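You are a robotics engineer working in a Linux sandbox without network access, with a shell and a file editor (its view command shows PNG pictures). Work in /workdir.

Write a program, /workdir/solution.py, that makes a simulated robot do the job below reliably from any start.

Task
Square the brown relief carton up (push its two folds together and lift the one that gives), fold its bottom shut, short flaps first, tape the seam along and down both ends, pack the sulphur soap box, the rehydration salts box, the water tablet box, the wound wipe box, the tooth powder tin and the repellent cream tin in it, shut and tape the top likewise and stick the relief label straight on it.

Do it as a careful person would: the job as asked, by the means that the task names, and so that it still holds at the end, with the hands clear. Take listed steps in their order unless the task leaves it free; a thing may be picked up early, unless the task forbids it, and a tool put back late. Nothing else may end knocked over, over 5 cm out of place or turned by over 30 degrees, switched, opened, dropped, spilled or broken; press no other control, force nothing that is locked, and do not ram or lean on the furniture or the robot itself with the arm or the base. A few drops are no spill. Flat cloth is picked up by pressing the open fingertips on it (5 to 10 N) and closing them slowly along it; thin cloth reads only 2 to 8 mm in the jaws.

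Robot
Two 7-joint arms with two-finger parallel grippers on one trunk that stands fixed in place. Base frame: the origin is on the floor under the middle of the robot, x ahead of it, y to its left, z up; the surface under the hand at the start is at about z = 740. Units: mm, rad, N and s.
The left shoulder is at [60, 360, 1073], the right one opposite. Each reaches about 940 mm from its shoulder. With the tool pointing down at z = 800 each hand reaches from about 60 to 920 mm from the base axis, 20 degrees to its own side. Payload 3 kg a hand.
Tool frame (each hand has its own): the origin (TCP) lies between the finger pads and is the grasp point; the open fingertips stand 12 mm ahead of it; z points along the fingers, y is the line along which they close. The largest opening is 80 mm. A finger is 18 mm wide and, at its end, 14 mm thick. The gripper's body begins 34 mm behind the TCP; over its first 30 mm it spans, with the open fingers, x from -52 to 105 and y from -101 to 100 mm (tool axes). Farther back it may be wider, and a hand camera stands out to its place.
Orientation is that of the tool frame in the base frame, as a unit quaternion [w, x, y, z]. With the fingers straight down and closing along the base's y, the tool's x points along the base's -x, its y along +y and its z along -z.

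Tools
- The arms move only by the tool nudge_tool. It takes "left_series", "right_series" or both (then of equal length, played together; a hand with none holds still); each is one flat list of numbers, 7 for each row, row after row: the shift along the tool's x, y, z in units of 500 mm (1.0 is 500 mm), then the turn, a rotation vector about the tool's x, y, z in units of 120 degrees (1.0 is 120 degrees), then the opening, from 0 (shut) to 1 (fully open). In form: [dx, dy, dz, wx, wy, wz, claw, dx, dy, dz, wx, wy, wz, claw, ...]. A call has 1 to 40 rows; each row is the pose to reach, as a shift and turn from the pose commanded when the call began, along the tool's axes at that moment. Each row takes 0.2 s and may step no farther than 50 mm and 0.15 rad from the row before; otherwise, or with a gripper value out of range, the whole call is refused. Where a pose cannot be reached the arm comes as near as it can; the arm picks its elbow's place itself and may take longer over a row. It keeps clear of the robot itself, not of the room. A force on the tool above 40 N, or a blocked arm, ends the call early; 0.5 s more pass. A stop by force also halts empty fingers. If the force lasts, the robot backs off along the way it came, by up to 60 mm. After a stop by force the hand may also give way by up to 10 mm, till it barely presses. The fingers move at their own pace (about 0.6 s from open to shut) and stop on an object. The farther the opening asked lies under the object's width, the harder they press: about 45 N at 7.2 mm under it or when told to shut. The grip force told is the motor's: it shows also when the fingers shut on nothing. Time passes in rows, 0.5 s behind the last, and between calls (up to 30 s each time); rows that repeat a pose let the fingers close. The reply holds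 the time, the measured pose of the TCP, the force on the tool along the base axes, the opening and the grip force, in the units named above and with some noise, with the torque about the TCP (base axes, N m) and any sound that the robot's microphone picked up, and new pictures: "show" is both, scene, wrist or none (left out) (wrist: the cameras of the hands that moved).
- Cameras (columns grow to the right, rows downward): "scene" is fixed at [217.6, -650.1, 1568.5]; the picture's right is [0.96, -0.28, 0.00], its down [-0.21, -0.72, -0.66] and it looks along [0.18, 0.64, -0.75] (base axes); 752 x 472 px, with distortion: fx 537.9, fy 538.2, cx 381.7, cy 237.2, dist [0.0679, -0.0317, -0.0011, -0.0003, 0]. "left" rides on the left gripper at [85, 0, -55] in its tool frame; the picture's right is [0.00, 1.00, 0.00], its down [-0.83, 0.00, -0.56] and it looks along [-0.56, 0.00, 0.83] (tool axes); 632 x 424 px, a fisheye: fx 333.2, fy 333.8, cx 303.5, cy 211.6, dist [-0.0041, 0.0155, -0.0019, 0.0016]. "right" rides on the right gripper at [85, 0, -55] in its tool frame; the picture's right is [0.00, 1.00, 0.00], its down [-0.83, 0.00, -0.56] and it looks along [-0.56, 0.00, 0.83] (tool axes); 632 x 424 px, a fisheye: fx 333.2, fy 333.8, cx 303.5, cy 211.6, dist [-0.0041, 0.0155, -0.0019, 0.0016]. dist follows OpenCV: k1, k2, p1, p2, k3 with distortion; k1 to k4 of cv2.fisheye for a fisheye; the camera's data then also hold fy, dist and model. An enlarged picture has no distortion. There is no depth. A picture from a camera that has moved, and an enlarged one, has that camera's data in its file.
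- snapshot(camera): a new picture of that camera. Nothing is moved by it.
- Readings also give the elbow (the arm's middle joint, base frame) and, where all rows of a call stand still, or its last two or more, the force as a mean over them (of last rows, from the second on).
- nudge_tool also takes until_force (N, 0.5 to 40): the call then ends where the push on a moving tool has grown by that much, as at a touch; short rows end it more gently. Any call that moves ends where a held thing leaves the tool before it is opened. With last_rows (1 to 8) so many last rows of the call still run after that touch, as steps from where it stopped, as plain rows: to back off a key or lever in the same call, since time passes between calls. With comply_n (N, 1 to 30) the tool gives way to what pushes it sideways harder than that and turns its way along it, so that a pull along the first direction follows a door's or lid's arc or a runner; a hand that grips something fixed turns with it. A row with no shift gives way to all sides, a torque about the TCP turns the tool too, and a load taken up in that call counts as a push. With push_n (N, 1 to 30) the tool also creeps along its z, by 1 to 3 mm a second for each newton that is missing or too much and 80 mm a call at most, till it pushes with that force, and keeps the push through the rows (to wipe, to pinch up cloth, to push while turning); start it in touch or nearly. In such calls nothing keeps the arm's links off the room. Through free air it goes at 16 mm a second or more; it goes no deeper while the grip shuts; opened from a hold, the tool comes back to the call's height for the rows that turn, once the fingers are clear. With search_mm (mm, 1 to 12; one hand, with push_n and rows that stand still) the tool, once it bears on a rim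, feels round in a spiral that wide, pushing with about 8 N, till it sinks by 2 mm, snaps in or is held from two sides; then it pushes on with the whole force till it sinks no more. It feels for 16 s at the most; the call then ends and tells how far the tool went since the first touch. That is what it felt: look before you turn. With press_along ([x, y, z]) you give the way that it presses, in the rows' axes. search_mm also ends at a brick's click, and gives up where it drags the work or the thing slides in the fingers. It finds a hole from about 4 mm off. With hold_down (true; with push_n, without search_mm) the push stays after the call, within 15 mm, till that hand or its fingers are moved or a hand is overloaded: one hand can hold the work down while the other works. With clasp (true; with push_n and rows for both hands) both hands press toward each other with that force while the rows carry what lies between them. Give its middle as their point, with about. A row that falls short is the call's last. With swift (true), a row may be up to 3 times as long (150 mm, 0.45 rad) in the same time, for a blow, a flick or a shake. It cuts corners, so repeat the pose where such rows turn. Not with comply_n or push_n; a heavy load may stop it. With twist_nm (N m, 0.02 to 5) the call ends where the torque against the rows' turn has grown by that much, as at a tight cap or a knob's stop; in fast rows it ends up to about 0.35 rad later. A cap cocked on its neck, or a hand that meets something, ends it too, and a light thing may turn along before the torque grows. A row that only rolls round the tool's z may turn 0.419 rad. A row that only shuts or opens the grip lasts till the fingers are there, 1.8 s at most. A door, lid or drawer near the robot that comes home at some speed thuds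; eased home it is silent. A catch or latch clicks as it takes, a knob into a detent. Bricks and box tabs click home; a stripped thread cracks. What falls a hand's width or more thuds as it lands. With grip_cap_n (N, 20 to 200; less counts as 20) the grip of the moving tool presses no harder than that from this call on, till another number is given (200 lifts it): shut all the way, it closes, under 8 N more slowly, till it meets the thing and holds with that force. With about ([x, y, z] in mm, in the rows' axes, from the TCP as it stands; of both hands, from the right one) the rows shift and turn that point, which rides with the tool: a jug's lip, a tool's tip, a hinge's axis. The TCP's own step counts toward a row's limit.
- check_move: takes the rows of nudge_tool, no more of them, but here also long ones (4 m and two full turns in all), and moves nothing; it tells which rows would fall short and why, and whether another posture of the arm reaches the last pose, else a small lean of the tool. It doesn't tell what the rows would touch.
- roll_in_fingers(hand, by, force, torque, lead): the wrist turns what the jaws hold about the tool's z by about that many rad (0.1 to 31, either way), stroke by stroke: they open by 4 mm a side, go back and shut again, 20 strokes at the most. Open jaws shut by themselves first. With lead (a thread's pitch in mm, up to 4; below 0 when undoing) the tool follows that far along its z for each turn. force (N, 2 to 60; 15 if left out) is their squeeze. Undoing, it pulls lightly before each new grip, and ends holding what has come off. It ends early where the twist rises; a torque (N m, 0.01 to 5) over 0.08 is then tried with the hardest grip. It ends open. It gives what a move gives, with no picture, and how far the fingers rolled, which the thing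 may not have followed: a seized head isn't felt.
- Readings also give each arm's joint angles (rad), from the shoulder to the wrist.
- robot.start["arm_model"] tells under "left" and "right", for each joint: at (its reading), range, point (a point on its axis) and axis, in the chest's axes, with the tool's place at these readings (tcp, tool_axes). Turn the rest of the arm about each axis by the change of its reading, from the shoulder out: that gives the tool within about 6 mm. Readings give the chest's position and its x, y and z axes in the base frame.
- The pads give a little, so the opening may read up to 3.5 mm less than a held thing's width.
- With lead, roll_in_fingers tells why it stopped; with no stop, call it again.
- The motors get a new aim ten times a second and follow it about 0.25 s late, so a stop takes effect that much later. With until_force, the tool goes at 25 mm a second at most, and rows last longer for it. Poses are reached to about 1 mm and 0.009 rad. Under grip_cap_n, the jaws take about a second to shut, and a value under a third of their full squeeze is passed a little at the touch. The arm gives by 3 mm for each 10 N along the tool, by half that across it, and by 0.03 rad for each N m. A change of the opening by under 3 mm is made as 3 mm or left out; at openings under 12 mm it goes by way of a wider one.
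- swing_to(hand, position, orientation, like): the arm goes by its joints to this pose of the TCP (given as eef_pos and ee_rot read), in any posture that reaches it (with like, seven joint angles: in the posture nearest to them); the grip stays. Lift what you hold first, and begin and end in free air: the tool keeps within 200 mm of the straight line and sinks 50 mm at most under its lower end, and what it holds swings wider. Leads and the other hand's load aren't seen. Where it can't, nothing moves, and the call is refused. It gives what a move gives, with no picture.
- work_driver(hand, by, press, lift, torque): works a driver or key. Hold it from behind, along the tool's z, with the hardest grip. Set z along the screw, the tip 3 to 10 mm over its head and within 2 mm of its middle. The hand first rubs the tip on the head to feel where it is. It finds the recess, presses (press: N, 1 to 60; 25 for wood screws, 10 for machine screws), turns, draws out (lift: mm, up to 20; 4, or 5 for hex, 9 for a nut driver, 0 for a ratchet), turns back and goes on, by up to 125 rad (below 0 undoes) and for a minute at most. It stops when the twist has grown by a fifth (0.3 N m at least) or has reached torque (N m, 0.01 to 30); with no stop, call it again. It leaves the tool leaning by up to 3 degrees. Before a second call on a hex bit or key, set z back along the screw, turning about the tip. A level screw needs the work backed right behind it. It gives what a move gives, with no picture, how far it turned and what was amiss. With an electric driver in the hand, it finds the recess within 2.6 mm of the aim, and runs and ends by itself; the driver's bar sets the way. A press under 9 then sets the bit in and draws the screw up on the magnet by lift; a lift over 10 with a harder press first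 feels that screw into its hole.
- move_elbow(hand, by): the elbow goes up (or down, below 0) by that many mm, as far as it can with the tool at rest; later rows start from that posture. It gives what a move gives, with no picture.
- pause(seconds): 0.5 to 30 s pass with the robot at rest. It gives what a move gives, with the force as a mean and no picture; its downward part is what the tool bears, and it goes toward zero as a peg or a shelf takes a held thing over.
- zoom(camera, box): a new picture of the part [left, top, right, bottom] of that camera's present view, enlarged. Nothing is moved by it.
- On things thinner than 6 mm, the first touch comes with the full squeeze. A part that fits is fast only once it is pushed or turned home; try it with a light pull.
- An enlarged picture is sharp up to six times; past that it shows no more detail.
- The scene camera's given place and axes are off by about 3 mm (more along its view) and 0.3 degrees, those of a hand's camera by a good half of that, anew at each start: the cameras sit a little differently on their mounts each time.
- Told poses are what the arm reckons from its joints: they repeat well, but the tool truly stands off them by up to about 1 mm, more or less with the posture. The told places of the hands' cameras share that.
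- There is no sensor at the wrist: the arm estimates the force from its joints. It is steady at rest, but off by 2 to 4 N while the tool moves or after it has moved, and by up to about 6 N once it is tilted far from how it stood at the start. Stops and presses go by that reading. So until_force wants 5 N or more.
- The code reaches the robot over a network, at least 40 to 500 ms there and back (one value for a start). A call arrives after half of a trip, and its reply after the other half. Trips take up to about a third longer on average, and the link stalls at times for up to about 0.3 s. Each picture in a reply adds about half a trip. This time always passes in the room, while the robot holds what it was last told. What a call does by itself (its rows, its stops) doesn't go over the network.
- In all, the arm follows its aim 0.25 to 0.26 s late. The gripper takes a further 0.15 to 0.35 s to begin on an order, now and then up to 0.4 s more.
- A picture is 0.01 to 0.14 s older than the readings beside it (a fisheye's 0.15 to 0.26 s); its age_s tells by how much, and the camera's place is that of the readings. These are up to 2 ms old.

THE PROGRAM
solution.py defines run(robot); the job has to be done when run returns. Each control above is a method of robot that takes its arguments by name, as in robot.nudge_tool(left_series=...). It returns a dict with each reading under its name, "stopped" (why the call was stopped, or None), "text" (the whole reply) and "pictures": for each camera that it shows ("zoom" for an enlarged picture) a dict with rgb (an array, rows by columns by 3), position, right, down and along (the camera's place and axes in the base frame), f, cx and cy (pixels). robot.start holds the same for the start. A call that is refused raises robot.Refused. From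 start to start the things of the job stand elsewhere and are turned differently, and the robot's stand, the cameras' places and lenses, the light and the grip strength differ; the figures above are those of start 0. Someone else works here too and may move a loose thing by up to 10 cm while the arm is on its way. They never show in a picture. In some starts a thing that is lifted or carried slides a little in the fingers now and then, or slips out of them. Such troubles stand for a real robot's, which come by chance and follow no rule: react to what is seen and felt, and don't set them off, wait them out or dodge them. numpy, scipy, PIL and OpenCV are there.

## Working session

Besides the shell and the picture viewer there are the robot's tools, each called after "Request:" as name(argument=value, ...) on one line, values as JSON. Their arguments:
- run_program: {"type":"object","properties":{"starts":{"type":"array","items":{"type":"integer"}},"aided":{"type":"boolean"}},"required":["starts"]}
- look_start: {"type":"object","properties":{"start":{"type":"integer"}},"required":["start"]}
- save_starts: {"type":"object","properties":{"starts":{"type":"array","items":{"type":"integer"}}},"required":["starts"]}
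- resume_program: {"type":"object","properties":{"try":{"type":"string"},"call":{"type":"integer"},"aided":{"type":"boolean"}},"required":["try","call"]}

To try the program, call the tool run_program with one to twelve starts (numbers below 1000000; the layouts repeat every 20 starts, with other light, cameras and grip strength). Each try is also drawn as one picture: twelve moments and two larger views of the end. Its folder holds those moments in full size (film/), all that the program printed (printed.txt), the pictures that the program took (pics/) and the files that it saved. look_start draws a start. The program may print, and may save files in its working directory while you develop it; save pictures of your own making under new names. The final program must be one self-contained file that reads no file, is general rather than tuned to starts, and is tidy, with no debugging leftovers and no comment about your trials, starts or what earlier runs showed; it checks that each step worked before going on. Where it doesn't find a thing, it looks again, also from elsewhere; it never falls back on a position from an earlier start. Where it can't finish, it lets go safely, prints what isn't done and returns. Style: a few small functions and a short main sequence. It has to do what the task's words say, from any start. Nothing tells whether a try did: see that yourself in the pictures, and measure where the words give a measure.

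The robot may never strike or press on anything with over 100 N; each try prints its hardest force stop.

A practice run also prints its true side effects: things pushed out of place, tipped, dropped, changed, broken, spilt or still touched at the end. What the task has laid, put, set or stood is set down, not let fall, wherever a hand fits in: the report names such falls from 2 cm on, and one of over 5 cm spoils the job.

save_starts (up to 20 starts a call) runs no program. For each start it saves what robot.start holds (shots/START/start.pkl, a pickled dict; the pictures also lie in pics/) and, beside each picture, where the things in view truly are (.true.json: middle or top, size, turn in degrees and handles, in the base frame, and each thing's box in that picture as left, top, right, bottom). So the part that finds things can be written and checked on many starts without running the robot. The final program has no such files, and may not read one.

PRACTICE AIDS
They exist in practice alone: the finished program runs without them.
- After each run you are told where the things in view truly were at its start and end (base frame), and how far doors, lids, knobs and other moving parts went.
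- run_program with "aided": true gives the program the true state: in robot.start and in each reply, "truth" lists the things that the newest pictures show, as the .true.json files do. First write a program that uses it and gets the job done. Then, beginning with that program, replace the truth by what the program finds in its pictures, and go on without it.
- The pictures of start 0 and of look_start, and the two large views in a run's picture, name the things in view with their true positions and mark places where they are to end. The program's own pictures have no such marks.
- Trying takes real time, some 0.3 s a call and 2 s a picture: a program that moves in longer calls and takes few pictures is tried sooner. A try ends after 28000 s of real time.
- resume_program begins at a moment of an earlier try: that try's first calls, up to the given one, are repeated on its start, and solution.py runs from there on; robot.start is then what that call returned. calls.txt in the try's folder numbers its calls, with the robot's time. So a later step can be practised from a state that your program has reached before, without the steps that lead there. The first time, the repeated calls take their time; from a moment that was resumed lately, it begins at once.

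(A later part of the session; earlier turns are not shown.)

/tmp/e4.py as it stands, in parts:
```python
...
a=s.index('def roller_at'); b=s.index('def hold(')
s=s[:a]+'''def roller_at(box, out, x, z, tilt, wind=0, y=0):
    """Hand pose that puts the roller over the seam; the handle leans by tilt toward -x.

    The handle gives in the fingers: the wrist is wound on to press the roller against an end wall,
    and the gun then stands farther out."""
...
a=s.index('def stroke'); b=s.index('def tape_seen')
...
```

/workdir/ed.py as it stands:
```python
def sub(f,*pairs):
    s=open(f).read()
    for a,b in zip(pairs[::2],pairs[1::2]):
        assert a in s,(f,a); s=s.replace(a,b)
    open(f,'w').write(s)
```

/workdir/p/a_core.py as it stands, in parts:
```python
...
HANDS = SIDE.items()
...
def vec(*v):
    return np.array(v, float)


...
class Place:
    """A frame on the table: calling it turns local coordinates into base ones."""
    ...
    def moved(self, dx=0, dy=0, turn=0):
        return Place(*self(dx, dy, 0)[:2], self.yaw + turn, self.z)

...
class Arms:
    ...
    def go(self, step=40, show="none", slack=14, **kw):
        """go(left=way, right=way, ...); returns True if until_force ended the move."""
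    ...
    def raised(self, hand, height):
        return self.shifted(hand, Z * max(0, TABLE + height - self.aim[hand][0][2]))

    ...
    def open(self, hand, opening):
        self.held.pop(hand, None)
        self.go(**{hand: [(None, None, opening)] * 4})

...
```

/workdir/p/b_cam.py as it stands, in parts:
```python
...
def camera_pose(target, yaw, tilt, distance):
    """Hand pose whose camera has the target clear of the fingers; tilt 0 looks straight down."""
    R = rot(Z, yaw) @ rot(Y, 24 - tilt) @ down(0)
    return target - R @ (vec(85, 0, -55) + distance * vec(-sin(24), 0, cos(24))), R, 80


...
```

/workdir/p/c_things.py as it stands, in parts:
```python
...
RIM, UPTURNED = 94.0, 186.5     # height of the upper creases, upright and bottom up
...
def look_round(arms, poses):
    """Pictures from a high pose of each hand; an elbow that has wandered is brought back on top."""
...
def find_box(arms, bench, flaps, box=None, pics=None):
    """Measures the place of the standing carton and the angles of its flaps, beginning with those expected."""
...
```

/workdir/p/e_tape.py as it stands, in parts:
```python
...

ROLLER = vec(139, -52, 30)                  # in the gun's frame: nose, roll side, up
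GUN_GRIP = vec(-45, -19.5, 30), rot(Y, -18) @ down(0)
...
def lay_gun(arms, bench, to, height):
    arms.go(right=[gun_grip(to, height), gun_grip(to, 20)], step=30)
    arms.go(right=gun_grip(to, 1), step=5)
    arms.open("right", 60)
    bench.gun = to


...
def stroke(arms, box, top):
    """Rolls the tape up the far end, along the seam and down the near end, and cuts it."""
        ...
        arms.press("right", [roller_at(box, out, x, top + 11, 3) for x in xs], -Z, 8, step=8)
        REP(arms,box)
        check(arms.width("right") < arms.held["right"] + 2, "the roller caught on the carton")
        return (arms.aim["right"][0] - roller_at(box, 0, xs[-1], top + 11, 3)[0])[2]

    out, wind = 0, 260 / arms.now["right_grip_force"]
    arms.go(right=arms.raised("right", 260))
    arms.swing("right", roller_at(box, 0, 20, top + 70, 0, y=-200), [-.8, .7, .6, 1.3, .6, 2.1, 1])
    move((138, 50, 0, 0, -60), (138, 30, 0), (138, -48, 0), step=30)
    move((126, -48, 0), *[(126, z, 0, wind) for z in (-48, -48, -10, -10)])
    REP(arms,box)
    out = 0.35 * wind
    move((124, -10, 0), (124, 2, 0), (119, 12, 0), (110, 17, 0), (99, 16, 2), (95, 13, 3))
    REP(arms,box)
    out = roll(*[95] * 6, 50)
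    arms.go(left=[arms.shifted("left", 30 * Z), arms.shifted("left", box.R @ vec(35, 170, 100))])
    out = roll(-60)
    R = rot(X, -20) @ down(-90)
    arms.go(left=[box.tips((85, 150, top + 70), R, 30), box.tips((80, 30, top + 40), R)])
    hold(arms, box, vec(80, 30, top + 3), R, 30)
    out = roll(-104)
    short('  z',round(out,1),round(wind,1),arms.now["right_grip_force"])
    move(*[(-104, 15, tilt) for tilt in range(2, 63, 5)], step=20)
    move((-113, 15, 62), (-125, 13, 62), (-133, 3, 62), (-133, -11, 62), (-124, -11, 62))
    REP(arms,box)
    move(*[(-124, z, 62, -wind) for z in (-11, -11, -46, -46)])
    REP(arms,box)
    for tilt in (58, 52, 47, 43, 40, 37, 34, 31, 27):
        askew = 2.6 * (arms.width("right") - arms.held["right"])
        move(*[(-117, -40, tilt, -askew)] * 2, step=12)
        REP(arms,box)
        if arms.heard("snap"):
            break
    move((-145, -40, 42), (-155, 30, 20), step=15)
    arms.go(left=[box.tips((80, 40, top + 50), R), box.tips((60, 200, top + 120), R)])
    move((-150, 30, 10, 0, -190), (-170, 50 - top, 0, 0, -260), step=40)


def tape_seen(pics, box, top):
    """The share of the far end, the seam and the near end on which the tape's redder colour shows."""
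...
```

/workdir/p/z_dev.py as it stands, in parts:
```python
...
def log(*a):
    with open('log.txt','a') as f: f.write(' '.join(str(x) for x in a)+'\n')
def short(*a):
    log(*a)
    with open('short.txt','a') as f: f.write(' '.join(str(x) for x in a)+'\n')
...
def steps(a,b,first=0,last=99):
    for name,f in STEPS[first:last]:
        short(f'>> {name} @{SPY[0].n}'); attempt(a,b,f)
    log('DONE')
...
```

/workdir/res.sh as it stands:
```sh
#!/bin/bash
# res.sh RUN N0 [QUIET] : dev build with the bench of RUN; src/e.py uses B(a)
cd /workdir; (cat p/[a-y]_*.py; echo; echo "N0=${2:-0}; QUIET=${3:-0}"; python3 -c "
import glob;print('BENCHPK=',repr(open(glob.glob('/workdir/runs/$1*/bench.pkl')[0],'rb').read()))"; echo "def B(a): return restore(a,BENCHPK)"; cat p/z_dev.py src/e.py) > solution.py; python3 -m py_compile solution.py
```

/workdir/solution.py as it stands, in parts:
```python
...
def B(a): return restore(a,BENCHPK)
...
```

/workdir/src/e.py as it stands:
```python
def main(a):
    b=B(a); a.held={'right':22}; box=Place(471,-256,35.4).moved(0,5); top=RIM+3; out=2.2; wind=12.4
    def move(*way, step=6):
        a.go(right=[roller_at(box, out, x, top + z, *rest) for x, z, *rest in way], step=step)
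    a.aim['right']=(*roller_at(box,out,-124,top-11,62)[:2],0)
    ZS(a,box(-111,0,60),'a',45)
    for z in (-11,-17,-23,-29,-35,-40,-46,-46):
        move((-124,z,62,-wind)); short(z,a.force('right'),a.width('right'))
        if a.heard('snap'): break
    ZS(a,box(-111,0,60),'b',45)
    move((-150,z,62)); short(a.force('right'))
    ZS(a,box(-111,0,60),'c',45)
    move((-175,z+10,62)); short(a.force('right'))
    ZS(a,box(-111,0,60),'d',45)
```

View /workdir/v/m.png

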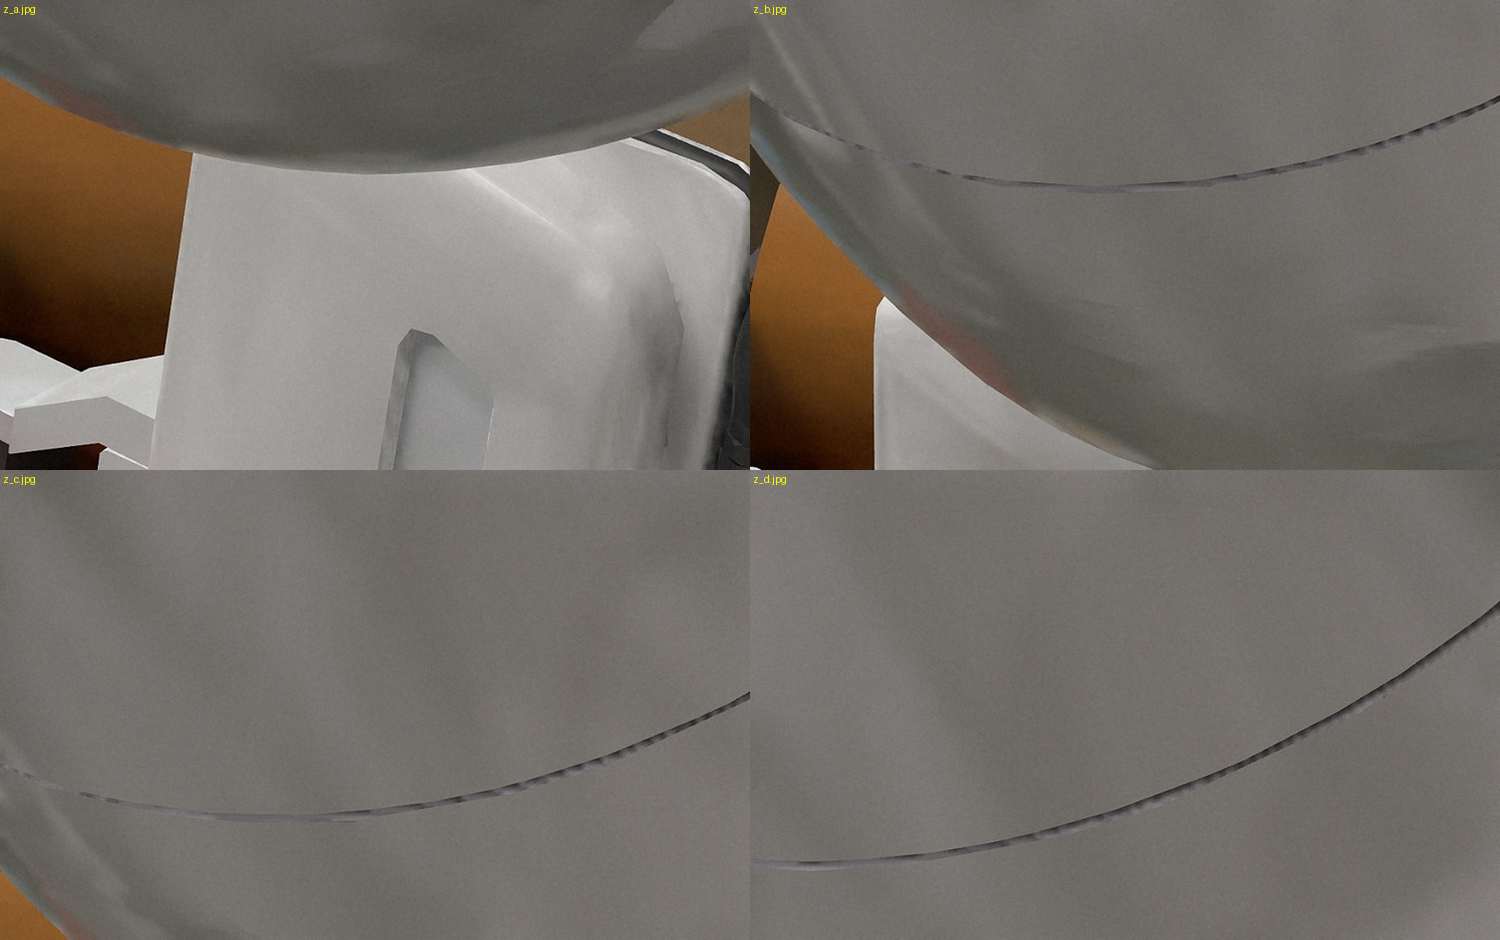

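```bash
cd /workdir && awk '/>> tape the top/{f=1} f&&/> stroke/{print;exit}' runs/112_start12/log.txt; grep -n "leaflet" runs/112_start12/short.txt | head -3
python3 - <<'E'
from ed import sub
sub('p/e_tape.py','''    move((138, 50, 0, 0, -60), (138, 30, 0), (138, -48, 0), step=30)
    move((126, -48, 0), *[(126, z, 0, wind) for z in (-48, -48, -10, -10)])''','''    move((138, 50, 0, 0, -60), (138, 30, 0), (138, -DF, 0), step=30)
    move((126, -DF, 0), *[(126, z, 0, wind) for z in (-DF, -DF, -10, -10)])''')
sub('p/e_tape.py','for z in (-11, -11, -46, -46)])','for z in (-11, -11, -DN, -DN)])')
sub('p/e_tape.py','move(*[(-117, -40, tilt, -askew)] * 2, step=12)','move(*[(-117, -DC, tilt, -askew)] * 2, step=12)')
sub('p/e_tape.py','ROLLER = vec(','DF, DN, DC = 48, 46, 40\nROLLER = vec(')
open('src/ts.py','w').write('''def main(a):
    global DF,DN,DC
    DF,DN,DC=DEPTHS
    b=B(a); a.held={'right':22}; b.box=box=Place(471,-256,35.4); b.crease=RIM; top=RIM+3
    stroke(a,box.moved(0,5+14),top)
    lay_gun(a,b,b.park,120); a.go(right=a.raised('right',180))
    pics = look_round(a, {h: camera_pose(box(s * 90, 0, top - 33), box.yaw - 50 - s * 88, 50, 300) for h, s in HANDS})
    find_box(a, b, (80, 90, 80, 90), pics=pics); tape_seen(pics, b.box, top)
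''')
E
sed 's/DEPTHS/48,46,40/' src/ts.py > src/e.py; ./res.sh 112_start12 309 1
```

```text
> stroke @309
```

Request:
resume_program(try="112_start12", call=309, aided=true)

```text
start 12: the program ran to its end; ended at 873 s after 34 calls; force stops 0; side effects: none; picture: runs/120_start12/film.png
truly, at the start (base frame, mm): brown relief carton middle [436.0, -162.0, 742.0], turned -105.0 degrees; sulphur soap box middle [505.0, 200.0, 754.0], turned 8.0 degrees; brown relief carton inside top [398.0, -152.0, 838.0], turned -105.0 degrees; rehydration salts box middle [337.0, 177.0, 756.0], turned -81.0 degrees; water tablet box middle [254.0, 208.0, 752.0], turned 110.0 degrees; wound wipe box middle [309.0, 56.0, 755.0], turned -45.0 degrees; tooth powder tin middle [648.0, 189.0, 757.0], turned -63.0 degrees; repellent cream tin middle [421.0, 210.0, 754.0], turned -178.0 degrees; relief label middle [508.0, 59.0, 815.0], turned -88.0 degrees; carton leaflet middle [772.0, -321.0, 873.0], turned -101.0 degrees; brown relief carton left top flap middle [527.0, -170.0, 749.0], turned to 0.0 degrees (shut 90.0, open 0.0); brown relief carton front top flap middle [527.0, -186.0, 742.0], turned to 0.0 degrees (shut 90.0, open 0.0); label feeder middle [536.0, 60.0, 777.0], turned -88.0 degrees; brown relief carton back top flap middle [478.0, -369.0, 752.0], turned to 0.0 degrees (shut 90.0, open 0.0); brown relief carton left wall middle [440.0, -147.0, 749.0], turned to 2.0 degrees (shut 90.0, open 0.0); brown relief carton right top flap middle [471.0, -383.0, 745.0], turned to -0.0 degrees (shut 90.0, open 0.0)
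truly, at the end (base frame, mm): brown relief carton middle [416.0, -175.0, 787.0], turned 35.0 degrees; relief label middle [508.0, 59.0, 815.0], turned -88.0 degrees; brown relief carton right top flap middle [524.0, -217.0, 831.0], turned to 87.7 degrees (shut 90.0, open 0.0); brown relief carton left top flap middle [420.0, -291.0, 831.0], turned to 87.7 degrees (shut 90.0, open 0.0); brown relief carton front top flap middle [437.0, -205.0, 865.0], turned to 48.8 degrees (shut 90.0, open 0.0); brown relief carton right wall middle [563.0, -189.0, 787.0], turned to 90.2 degrees (shut 90.0, open 0.0); brown relief carton left wall middle [381.0, -319.0, 787.0], turned to 90.2 degrees (shut 90.0, open 0.0); brown relief carton back top flap middle [507.0, -304.0, 865.0], turned to 49.1 degrees (shut 90.0, open 0.0); label feeder middle [536.0, 60.0, 777.0], turned -88.0 degrees; brown relief carton back wall middle [528.0, -333.0, 787.0], turned to 89.8 degrees (shut 90.0, open 0.0); red tape gun middle [428.0, -695.0, 769.0], turned 0.0 degrees; carton leaflet middle [796.0, -329.0, 873.0], turned -95.0 degrees
truly, parts that move: brown relief carton left top flap turns from 90 (shut) to 0 (open) degrees: 0 at the start, 0 to 100.7 on the way, 87.7 at the end; brown relief carton front top flap turns from 90 (shut) to 0 (open) degrees: 0 at the start, -99.7 to 90.8 on the way, 48.8 at the end; brown relief carton back top flap turns from 90 (shut) to 0 (open) degrees: 0 at the start, -98.5 to 90.2 on the way, 49.1 at the end; brown relief carton left wall turns from 90 (shut) to 0 (open) degrees: 2 at the start, 2 to 134.9 on the way, 90.2 at the end; brown relief carton right top flap turns from 90 (shut) to 0 (open) degrees: -0 at the start, -0 to 101.8 on the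 way, 87.7 at the end; brown relief carton back wall turns from 90 (shut) to 0 (open) degrees: 178 at the start, 45.1 to 178 on the way, 89.8 at the end; brown relief carton right wall turns from 90 (shut) to 0 (open) degrees: 2 at the start, 2 to 134.9 on the way, 90.2 at the end; brown relief carton back bottom flap turns from 90 (shut) to 0 (open) degrees: 0 at the start, 0 to 90.3 on the way, 90 at the end
```

```bash
cd /workdir && sed 's/DEPTHS/42,40,36/' src/ts.py > src/e.py; ./res.sh 112_start12 309 1
```

```text
(no output)
```

Request:
resume_program(try="112_start12", call=309, aided=true)

```text
start 12: the program ran to its end; ended at 867 s after 29 calls; force stops 0; side effects: none; picture: runs/121_start12/film.png
truly, at the start (base frame, mm): brown relief carton middle [436.0, -162.0, 742.0], turned -105.0 degrees; sulphur soap box middle [505.0, 200.0, 754.0], turned 8.0 degrees; brown relief carton inside top [398.0, -152.0, 838.0], turned -105.0 degrees; rehydration salts box middle [337.0, 177.0, 756.0], turned -81.0 degrees; water tablet box middle [254.0, 208.0, 752.0], turned 110.0 degrees; wound wipe box middle [309.0, 56.0, 755.0], turned -45.0 degrees; tooth powder tin middle [648.0, 189.0, 757.0], turned -63.0 degrees; repellent cream tin middle [421.0, 210.0, 754.0], turned -178.0 degrees; relief label middle [508.0, 59.0, 815.0], turned -88.0 degrees; carton leaflet middle [772.0, -321.0, 873.0], turned -101.0 degrees; brown relief carton left top flap middle [527.0, -170.0, 749.0], turned to 0.0 degrees (shut 90.0, open 0.0); brown relief carton front top flap middle [527.0, -186.0, 742.0], turned to 0.0 degrees (shut 90.0, open 0.0); label feeder middle [536.0, 60.0, 777.0], turned -88.0 degrees; brown relief carton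 back top flap middle [478.0, -369.0, 752.0], turned to 0.0 degrees (shut 90.0, open 0.0); brown relief carton left wall middle [440.0, -147.0, 749.0], turned to 2.0 degrees (shut 90.0, open 0.0); brown relief carton right top flap middle [471.0, -383.0, 745.0], turned to -0.0 degrees (shut 90.0, open 0.0)
truly, at the end (base frame, mm): brown relief carton middle [417.0, -176.0, 787.0], turned 35.0 degrees; relief label middle [508.0, 59.0, 815.0], turned -88.0 degrees; brown relief carton right top flap middle [525.0, -218.0, 831.0], turned to 87.7 degrees (shut 90.0, open 0.0); brown relief carton left top flap middle [421.0, -292.0, 831.0], turned to 87.7 degrees (shut 90.0, open 0.0); brown relief carton front top flap middle [438.0, -205.0, 865.0], turned to 48.8 degrees (shut 90.0, open 0.0); brown relief carton right wall middle [564.0, -190.0, 787.0], turned to 90.2 degrees (shut 90.0, open 0.0); brown relief carton left wall middle [382.0, -320.0, 787.0], turned to 90.2 degrees (shut 90.0, open 0.0); brown relief carton back top flap middle [507.0, -304.0, 865.0], turned to 49.1 degrees (shut 90.0, open 0.0); label feeder middle [536.0, 60.0, 777.0], turned -88.0 degrees; brown relief carton back wall middle [528.0, -334.0, 787.0], turned to 89.8 degrees (shut 90.0, open 0.0); red tape gun middle [425.0, -694.0, 769.0], turned 0.0 degrees; carton leaflet middle [796.0, -329.0, 873.0], turned -95.0 degrees
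truly, parts that move: brown relief carton left top flap turns from 90 (shut) to 0 (open) degrees: 0 at the start, 0 to 90 on the way, 87.7 at the end; brown relief carton front top flap turns from 90 (shut) to 0 (open) degrees: 0 at the start, 0 to 90.3 on the way, 48.8 at the end; brown relief carton back top flap turns from 90 (shut) to 0 (open) degrees: 0 at the start, 0 to 90.2 on the way, 49.1 at the end; brown relief carton left wall turns from 90 (shut) to 0 (open) degrees: 2 at the start, 2 to 90.2 on the way, 90.2 at the end; brown relief carton right top flap turns from 90 (shut) to 0 (open) degrees: -0 at the start, -0 to 87.7 on the way, 87.7 at the end; brown relief carton back wall turns from 90 (shut) to 0 (open) degrees: 89.8 at the start, 89.8 to 89.8 on the way, 89.8 at the end; brown relief carton back bottom flap turns from 90 (shut) to 0 (open) degrees: 90 at the start, 90 to 90 on the way, 90 at the end; brown relief carton right wall turns from 90 (shut) to 0 (open) degrees: 90.2 at the start, 90.2 to 90.2 on the way, 90.2 at the end
```

```bash
cd /workdir && for d in runs/120* runs/121*; do grep -E "heard|tails|TROU|Err" $d/short.txt | awk '{$1=$1};1' | tr '\n' ';'; echo; done; python3 - <<'E'
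import cv2,glob,numpy as np
ims=[cv2.imread(glob.glob(f'/workdir/runs/{n}*/tape_*.jpg')[0])[:,:640] for n in (120,121)]
cv2.imwrite('/workdir/v/m.png',cv2.resize(np.uint8(np.clip(np.vstack(ims)*1.8,0,255)),None,fx=2,fy=2))
E
```

```text
tails,centre [60, 45, 36.4, 36.4];
327 TEXT ['heard: rip'];328 TEXT ['heard: snap'];tails,centre [76, 64, 36.4, 36.4];
```

View /workdir/v/m.png

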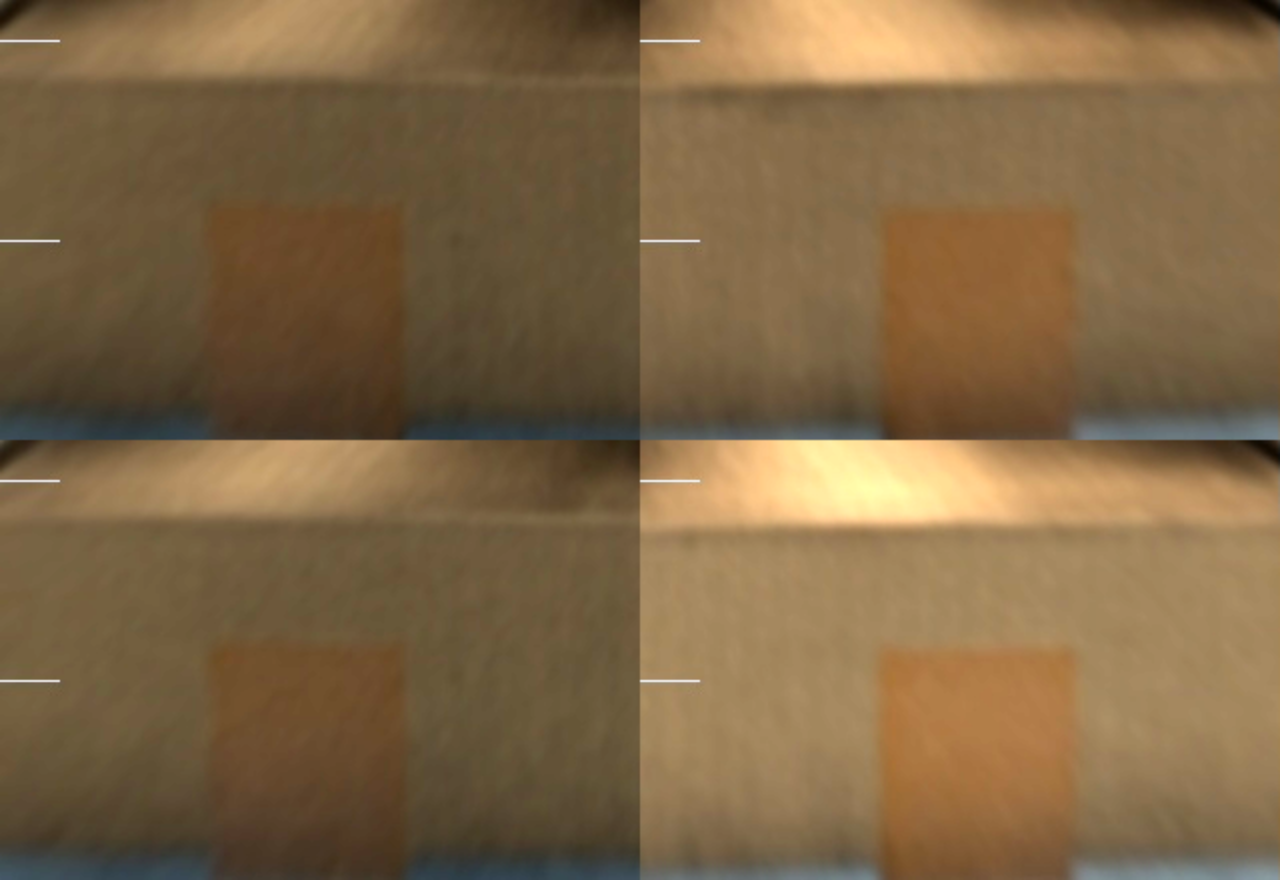

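```bash
cd /workdir && sed -i 's/5+14/5+6/' src/ts.py; sed 's/DEPTHS/48,46,40/' src/ts.py > src/e.py; ./res.sh 112_start12 309 1
```

```text
(no output)
```

Request:
resume_program(try="112_start12", call=309)

```text
start 12: the program ran to its end; ended at 862 s after 26 calls; force stops 0; side effects: none; picture: runs/122_start12/film.png
truly, at the start (base frame, mm): brown relief carton middle [436.0, -162.0, 742.0], turned -105.0 degrees; sulphur soap box middle [505.0, 200.0, 754.0], turned 8.0 degrees; brown relief carton inside top [398.0, -152.0, 838.0], turned -105.0 degrees; rehydration salts box middle [337.0, 177.0, 756.0], turned -81.0 degrees; water tablet box middle [254.0, 208.0, 752.0], turned 110.0 degrees; wound wipe box middle [309.0, 56.0, 755.0], turned -45.0 degrees; tooth powder tin middle [648.0, 189.0, 757.0], turned -63.0 degrees; repellent cream tin middle [421.0, 210.0, 754.0], turned -178.0 degrees; relief label middle [508.0, 59.0, 815.0], turned -88.0 degrees; carton leaflet middle [772.0, -321.0, 873.0], turned -101.0 degrees; brown relief carton left top flap middle [527.0, -170.0, 749.0], turned to 0.0 degrees (shut 90.0, open 0.0); brown relief carton front top flap middle [527.0, -186.0, 742.0], turned to 0.0 degrees (shut 90.0, open 0.0); label feeder middle [536.0, 60.0, 777.0], turned -88.0 degrees; brown relief carton back top flap middle [478.0, -369.0, 752.0], turned to 0.0 degrees (shut 90.0, open 0.0); brown relief carton left wall middle [440.0, -147.0, 749.0], turned to 2.0 degrees (shut 90.0, open 0.0); brown relief carton right top flap middle [471.0, -383.0, 745.0], turned to -0.0 degrees (shut 90.0, open 0.0)
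truly, at the end (base frame, mm): brown relief carton middle [417.0, -176.0, 787.0], turned 35.0 degrees; relief label middle [508.0, 59.0, 815.0], turned -88.0 degrees; brown relief carton right top flap middle [524.0, -219.0, 829.0], turned to 90.0 degrees (shut 90.0, open 0.0); brown relief carton left top flap middle [420.0, -292.0, 829.0], turned to 90.0 degrees (shut 90.0, open 0.0); brown relief carton left wall middle [381.0, -320.0, 787.0], turned to 90.2 degrees (shut 90.0, open 0.0); brown relief carton right wall middle [564.0, -191.0, 787.0], turned to 90.2 degrees (shut 90.0, open 0.0); brown relief carton front top flap middle [445.0, -215.0, 833.0], turned to 90.2 degrees (shut 90.0, open 0.0); brown relief carton back top flap middle [500.0, -296.0, 833.0], turned to 90.1 degrees (shut 90.0, open 0.0); label feeder middle [536.0, 60.0, 777.0], turned -88.0 degrees; brown relief carton back wall middle [528.0, -335.0, 787.0], turned to 89.8 degrees (shut 90.0, open 0.0); red tape gun middle [424.0, -694.0, 769.0], turned -1.0 degrees; carton leaflet middle [796.0, -329.0, 873.0], turned -95.0 degrees
truly, parts that move: brown relief carton left top flap turns from 90 (shut) to 0 (open) degrees: 0 at the start, 0 to 90 on the way, 90 at the end; brown relief carton front top flap turns from 90 (shut) to 0 (open) degrees: 0 at the start, 0 to 90.3 on the way, 90.2 at the end; brown relief carton back top flap turns from 90 (shut) to 0 (open) degrees: 0 at the start, 0 to 90.3 on the way, 90.1 at the end; brown relief carton left wall turns from 90 (shut) to 0 (open) degrees: 2 at the start, 2 to 90.2 on the way, 90.2 at the end; brown relief carton right top flap turns from 90 (shut) to 0 (open) degrees: -0 at the start, -0 to 90 on the way, 90 at the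 end; brown relief carton back wall turns from 90 (shut) to 0 (open) degrees: 89.8 at the start, 89.8 to 89.8 on the way, 89.8 at the end; brown relief carton back bottom flap turns from 90 (shut) to 0 (open) degrees: 90 at the start, 90 to 90 on the way, 90 at the end; brown relief carton right wall turns from 90 (shut) to 0 (open) degrees: 90.2 at the start, 90.2 to 90.2 on the way, 90.2 at the end
```

```bash
cd /workdir && sed 's/DEPTHS/42,40,36/' src/ts.py > src/e.py; ./res.sh 112_start12 309 1
```

```text
(no output)
```

Request:
resume_program(try="112_start12", call=309)

```text
start 12: the program ran to its end; ended at 863 s after 26 calls; force stops 0; side effects: none; picture: runs/123_start12/film.png
truly, at the start (base frame, mm): brown relief carton middle [436.0, -162.0, 742.0], turned -105.0 degrees; sulphur soap box middle [505.0, 200.0, 754.0], turned 8.0 degrees; brown relief carton inside top [398.0, -152.0, 838.0], turned -105.0 degrees; rehydration salts box middle [337.0, 177.0, 756.0], turned -81.0 degrees; water tablet box middle [254.0, 208.0, 752.0], turned 110.0 degrees; wound wipe box middle [309.0, 56.0, 755.0], turned -45.0 degrees; tooth powder tin middle [648.0, 189.0, 757.0], turned -63.0 degrees; repellent cream tin middle [421.0, 210.0, 754.0], turned -178.0 degrees; relief label middle [508.0, 59.0, 815.0], turned -88.0 degrees; carton leaflet middle [772.0, -321.0, 873.0], turned -101.0 degrees; brown relief carton left top flap middle [527.0, -170.0, 749.0], turned to 0.0 degrees (shut 90.0, open 0.0); brown relief carton front top flap middle [527.0, -186.0, 742.0], turned to 0.0 degrees (shut 90.0, open 0.0); label feeder middle [536.0, 60.0, 777.0], turned -88.0 degrees; brown relief carton back top flap middle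 [478.0, -369.0, 752.0], turned to 0.0 degrees (shut 90.0, open 0.0); brown relief carton left wall middle [440.0, -147.0, 749.0], turned to 2.0 degrees (shut 90.0, open 0.0); brown relief carton right top flap middle [471.0, -383.0, 745.0], turned to -0.0 degrees (shut 90.0, open 0.0)
truly, at the end (base frame, mm): brown relief carton middle [417.0, -176.0, 787.0], turned 35.0 degrees; relief label middle [508.0, 59.0, 815.0], turned -88.0 degrees; brown relief carton right top flap middle [524.0, -218.0, 829.0], turned to 90.0 degrees (shut 90.0, open 0.0); brown relief carton left top flap middle [420.0, -292.0, 829.0], turned to 90.0 degrees (shut 90.0, open 0.0); brown relief carton left wall middle [381.0, -320.0, 787.0], turned to 90.2 degrees (shut 90.0, open 0.0); brown relief carton right wall middle [564.0, -191.0, 787.0], turned to 90.2 degrees (shut 90.0, open 0.0); brown relief carton front top flap middle [445.0, -215.0, 833.0], turned to 90.2 degrees (shut 90.0, open 0.0); brown relief carton back top flap middle [500.0, -295.0, 833.0], turned to 90.1 degrees (shut 90.0, open 0.0); label feeder middle [536.0, 60.0, 777.0], turned -88.0 degrees; brown relief carton back wall middle [528.0, -335.0, 787.0], turned to 89.8 degrees (shut 90.0, open 0.0); red tape gun middle [425.0, -692.0, 769.0], turned 0.0 degrees; carton leaflet middle [796.0, -329.0, 873.0], turned -95.0 degrees
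truly, parts that move: brown relief carton left top flap turns from 90 (shut) to 0 (open) degrees: 0 at the start, 0 to 90 on the way, 90 at the end; brown relief carton front top flap turns from 90 (shut) to 0 (open) degrees: 0 at the start, 0 to 90.3 on the way, 90.2 at the end; brown relief carton back top flap turns from 90 (shut) to 0 (open) degrees: 0 at the start, 0 to 90.3 on the way, 90.1 at the end; brown relief carton left wall turns from 90 (shut) to 0 (open) degrees: 2 at the start, 2 to 90.2 on the way, 90.2 at the end; brown relief carton right top flap turns from 90 (shut) to 0 (open) degrees: -0 at the start, -0 to 90 on the way, 90 at the end; brown relief carton back wall turns from 90 (shut) to 0 (open) degrees: 89.8 at the start, 89.8 to 89.8 on the way, 89.8 at the end; brown relief carton back bottom flap turns from 90 (shut) to 0 (open) degrees: 90 at the start, 90 to 90 on the way, 90 at the end; brown relief carton right wall turns from 90 (shut) to 0 (open) degrees: 90.2 at the start, 90.2 to 90.2 on the way, 90.2 at the end
```

```bash
cd /workdir && cat > tl.py <<'E'
import cv2,glob,numpy as np,sys,os
ims=[cv2.imread(sorted(glob.glob(f'/workdir/runs/{n}*/tape_*.jpg'))[-1])[:,:640] for n in sys.argv[1:]]
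ims=[np.hstack([im[:,70:250],im[:,390:570]]) for im in ims]
cv2.imwrite('/workdir/v/m.png',cv2.resize(np.uint8(np.clip(np.hstack(ims)*1.8,0,255)),None,fx=2,fy=2))
for n in sys.argv[1:]: os.system(f"grep -E 'heard|tails|TROU|Err' runs/{n}*/short.txt | awk '{{$1=$1}};1' | sed 's/TEXT ..heard://' | tr '\n' ';'; echo")
E
python3 tl.py 122 123
```

```text
313  rip, snap, rip, snap, rip, rip'];315  rip, rip'];317  rip, rip'];321  rip'];324  rip'];325  snap, rip'];328  snap'];tails,centre [71, 74, 1.9, -1.9];
313  rip, rip'];315  rip, rip'];317  rip, rip'];321  rip'];324  rip, rip'];325  snap, rip'];328  snap'];tails,centre [53, 73, 1.1, -1.1];
```

View /workdir/v/m.png

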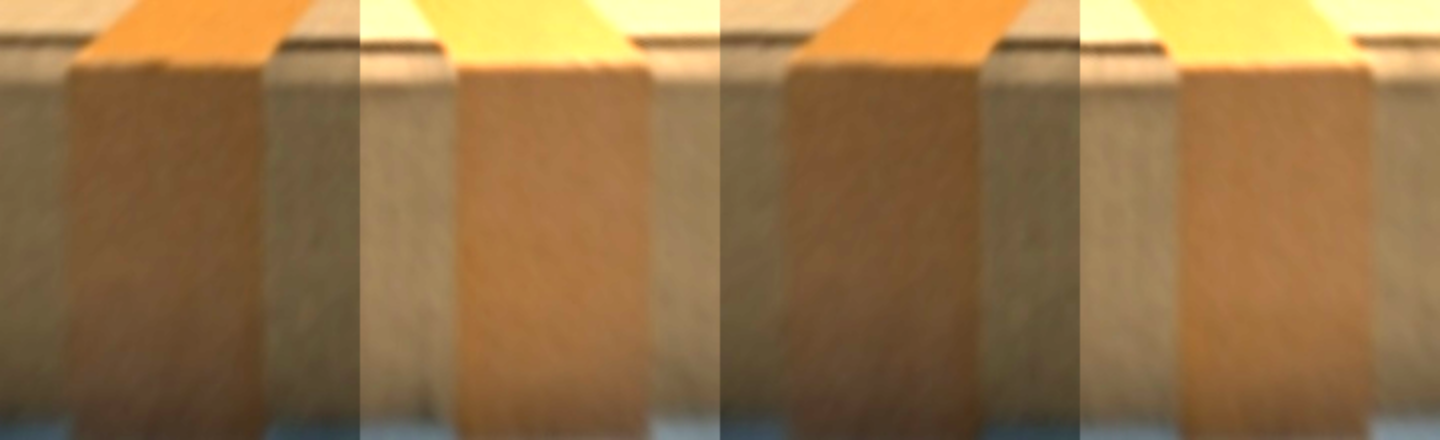

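```bash
cd /workdir && awk '/>> tape the bottom/{f=1} f&&/fit@.*carton/{l=$0} f&&/> stroke/{print l;print;exit}' runs/112_start12/log.txt | cut -c1-100; python3 - <<'E'
import re
L=open('/workdir/runs/112_start12/log.txt').read()
part=L[L.index('>> tape the bottom'):]; part=part[:part.index('\n',part.index('> stroke'))]
b=re.findall(r'carton \((.*?)\)',part)[-1]; n=part.split('@')[-1]
open('/workdir/src/e.py','w').write(f'''def main(a):
    global DF,DN,DC
    DF,DN,DC=16,16,14
    b=B(a); a.held={{'right':22}}; b.box=box=Place({b}); b.crease=UPTURNED; top=b.crease+3
    stroke(a,box.moved(0,5),top)
    lay_gun(a,b,b.park,120); a.go(right=a.raised('right',180))
    pics = look_round(a, {{h: camera_pose(box(s * 90, 0, top - 33), box.yaw - 50 - s * 88, 50, 300) for h, s in HANDS}})
    find_box(a, b, (80, 90, 80, 90), pics=pics); tape_seen(pics, b.box, top)
    DF,DN,DC=48,46,40
    steps(a,b,9,11); steps(a,b,12,14)
''')
open('/tmp/n','w').write(n)
E
sed -i 's/for z in (-DF, -DF, -10, -10)/for z in (-DF, -DF, -10, -10)/' p/e_tape.py; ./res.sh 112_start12 $(cat /tmp/n) 1; cat /tmp/n
```

```text
  fit@98 carton (473,-262,34.0) [1, 99, 91, 92, 92] 0.83 | C[419,-182,881] y-146 t90 I[473,-263,921]
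> stroke @110
110
```

Request:
resume_program(try="112_start12", call=110, aided=true)

```text
start 12: the program ran to its end; ended at 685 s after 107 calls; force stops 0; side effects: relief carton front top is still touched; picture: runs/124_start12/film.png
truly, at the start (base frame, mm): brown relief carton middle [436.0, -162.0, 742.0], turned -105.0 degrees; sulphur soap box middle [505.0, 200.0, 754.0], turned 8.0 degrees; brown relief carton inside top [398.0, -152.0, 838.0], turned -105.0 degrees; rehydration salts box middle [337.0, 177.0, 756.0], turned -81.0 degrees; water tablet box middle [254.0, 208.0, 752.0], turned 110.0 degrees; wound wipe box middle [309.0, 56.0, 755.0], turned -45.0 degrees; tooth powder tin middle [648.0, 189.0, 757.0], turned -63.0 degrees; repellent cream tin middle [421.0, 210.0, 754.0], turned -178.0 degrees; relief label middle [508.0, 59.0, 815.0], turned -88.0 degrees; carton leaflet middle [772.0, -321.0, 873.0], turned -101.0 degrees; brown relief carton left top flap middle [527.0, -170.0, 749.0], turned to 0.0 degrees (shut 90.0, open 0.0); brown relief carton front top flap middle [527.0, -186.0, 742.0], turned to 0.0 degrees (shut 90.0, open 0.0); label feeder middle [536.0, 60.0, 777.0], turned -88.0 degrees; brown relief carton back top flap middle [478.0, -369.0, 752.0], turned to 0.0 degrees (shut 90.0, open 0.0); brown relief carton left wall middle [440.0, -147.0, 749.0], turned to 2.0 degrees (shut 90.0, open 0.0); brown relief carton right top flap middle [471.0, -383.0, 745.0], turned to -0.0 degrees (shut 90.0, open 0.0)
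truly, at the end (base frame, mm): brown relief carton middle [338.0, -205.0, 787.0], turned 40.0 degrees; sulphur soap box middle [505.0, 200.0, 754.0], turned 8.0 degrees; brown relief carton inside top [400.0, -279.0, 748.0], turned 40.0 degrees; rehydration salts box middle [337.0, 177.0, 756.0], turned -81.0 degrees; water tablet box middle [254.0, 208.0, 752.0], turned 110.0 degrees; wound wipe box middle [309.0, 56.0, 755.0], turned -45.0 degrees; tooth powder tin middle [648.0, 189.0, 757.0], turned -63.0 degrees; repellent cream tin middle [421.0, 210.0, 754.0], turned -178.0 degrees; relief label middle [508.0, 59.0, 815.0], turned -88.0 degrees; brown relief carton front top flap middle [369.0, -242.0, 833.0], turned to 90.3 degrees (shut 90.0, open 0.0); brown relief carton right top flap middle [448.0, -238.0, 829.0], turned to 90.0 degrees (shut 90.0, open 0.0); brown relief carton left top flap middle [351.0, -321.0, 829.0], turned to 90.0 degrees (shut 90.0, open 0.0); brown relief carton right wall middle [485.0, -207.0, 787.0], turned to 90.2 degrees (shut 90.0, open 0.0); brown relief carton back top flap middle [489.0, -385.0, 858.0], turned to -59.1 degrees (shut 90.0, open 0.0); brown relief carton right bottom flap middle [448.0, -238.0, 745.0], turned to 89.8 degrees (shut 90.0, open 0.0); brown relief carton front bottom flap middle [369.0, -242.0, 742.0], turned to 90.0 degrees (shut 90.0, open 0.0)
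truly, parts that move: brown relief carton left top flap turns from 90 (shut) to 0 (open) degrees: 0 at the start, 0 to 113.8 on the way, 90 at the end; brown relief carton front top flap turns from 90 (shut) to 0 (open) degrees: 0 at the start, -100.1 to 91.5 on the way, 90.3 at the end; brown relief carton back top flap turns from 90 (shut) to 0 (open) degrees: 0 at the start, -98.9 to 1 on the way, -59.1 at the end; brown relief carton left wall turns from 90 (shut) to 0 (open) degrees: 2 at the start, 2 to 134.9 on the way, 90.2 at the end; brown relief carton right top flap turns from 90 (shut) to 0 (open) degrees: -0 at the start, -0 to 126.7 on the way, 90 at the end; brown relief carton back wall turns from 90 (shut) to 0 (open) degrees: 178 at the start, 45.1 to 178 on the way, 89.8 at the end; brown relief carton right wall turns from 90 (shut) to 0 (open) degrees: 2 at the start, 2 to 134.9 on the way, 90.2 at the end; brown relief carton back bottom flap turns from 90 (shut) to 0 (open) degrees: 0 at the start, 0 to 90.3 on the way, 90 at the end
Trying again: a pose was out of reach
Trying again: a pose was out of reach
Trying again: a pose was out of reach
```

```bash
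cd /workdir && python3 tl.py 124; python3 - <<'E'
import cv2,glob,numpy as np
ims=[cv2.imread(f)[:,:640] for f in sorted(glob.glob('/workdir/runs/124*/tape_*.jpg'))]
ims=[np.hstack([im[:,70:250],im[:,390:570]]) for im in ims]
cv2.imwrite('/workdir/v/m.png',cv2.resize(np.uint8(np.clip(np.hstack(ims)*1.8,0,255)),None,fx=2,fy=2))
E
```

```text
114  rip'];116  rip, rip'];118  rip, rip'];122  rip'];125  rip'];126  rip'];134  snap'];135  rip, snap'];tails,centre [22, 42, 1.9, -0.4];TROUBLE 216 a pose was out of reach ['steps:1530', 'attempt:1436', 'fold_top:907', 'check:31'];
```

View /workdir/v/m.png

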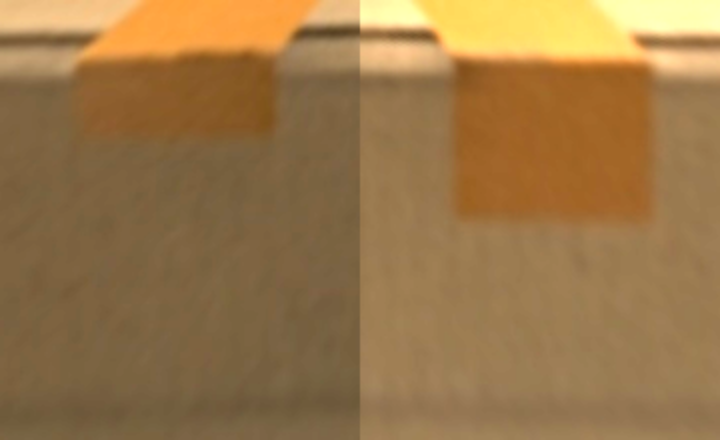

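```bash
cd /workdir && awk '/>> fold the top/{f=1} f{print}' runs/124*/log.txt | cut -c1-200 | head -34; sed -n 907p solution.py
```

```text
>> fold the top @162
163[462] l[520,-230,849] F[1,3,5] w0.0 r[429,-293,846] F[-2,-2,4] w0.0 
165[479] l[561,-202,956] F[1,2,0] w0.0 r[389,-320,958] F[-2,-2,1] w0.0 
166[483] l[350,-67,1012] F[1,0,-1] w0.0 
167[487] r[500,-300,902] F[1,-1,1] 
168[489] r[500,-301,839] F[-2,0,5] 
169[492] r[500,-301,833] F[0,1,8] 
170[499] l[454,-231,859] F[-1,3,5] 
171[503] l[454,-231,848] F[0,4,16] 
172[504] r[512,-322,957] F[0,-1,-2] 
RETRY 172 a pose was out of reach ['fold_top:907']
173[507] l[454,-232,1041] F[0,0,0] 
   173 TEXT ['left hand out of reach, approached as far as the arm can: row 11 (row 11: the arm would meet the other arm; short by 20.0 mm and 0.0 rad)']
174[509] r[513,-323,1089] F[-1,-1,-1] 
175[512] l[346,-77,1226] F[1,0,0] r[475,-486,1226] F[-1,1,0] 
176[514] l[345,-77,1226] F[1,0,0] r[475,-486,1226] F[0,1,0] 
  fit@176 carton (476,-271,34.0) [1, 46, 89, -59, 34] 0.96 | C[423,-188,787] y34 t90 I[477,-269,748] ftf 46 ktf -59 ltf 87
177[521] l[522,-237,848] F[2,-1,2] w0.0 r[433,-303,846] F[-2,0,0] w0.0 
179[538] l[563,-208,957] F[0,2,-1] w0.0 r[393,-330,958] F[-2,-1,-1] w0.0 
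180[541] l[349,-79,1012] F[1,1,0] w0.0 
181[545] r[503,-309,903] F[-1,0,0] 
182[547] r[504,-309,840] F[-2,-1,4] 
183[550] r[505,-308,831] F[0,1,7] 
184[557] l[457,-238,858] F[0,1,2] 
185[561] l[457,-238,848] F[1,4,15] 
186[563] r[516,-330,957] F[1,-2,0] 
RETRY 186 a pose was out of reach ['fold_top:907']
187[566] l[457,-238,1040] F[0,0,1] 
   187 TEXT ['left hand out of reach, approached as far as the arm can: row 11 (row 11: the arm would meet the other arm; short by 6.0 mm and 0.0 rad)']
188[568] r[517,-330,1090] F[-1,0,0] 
189[570] l[347,-87,1227] F[1,-1,0] r[477,-495,1226] F[0,0,-1] 
190[572]S l[348,-87,1226] F[1,0,0] 
191[572] l[348,-87,1227] F[1,0,0] r[477,-495,1226] F[-1,-1,-1] 
  fit@191 carton (454,-278,35.2) [1, 51, 112, -60, 33] 0.95 | C[399,-196,787] y35 t90 I[454,-276,748] ftf 49 ktf -59 ltf 87
    arms.go(right=[box.tips((0, -55, 130), R), box.tips((0, -70, 220), R)])
```

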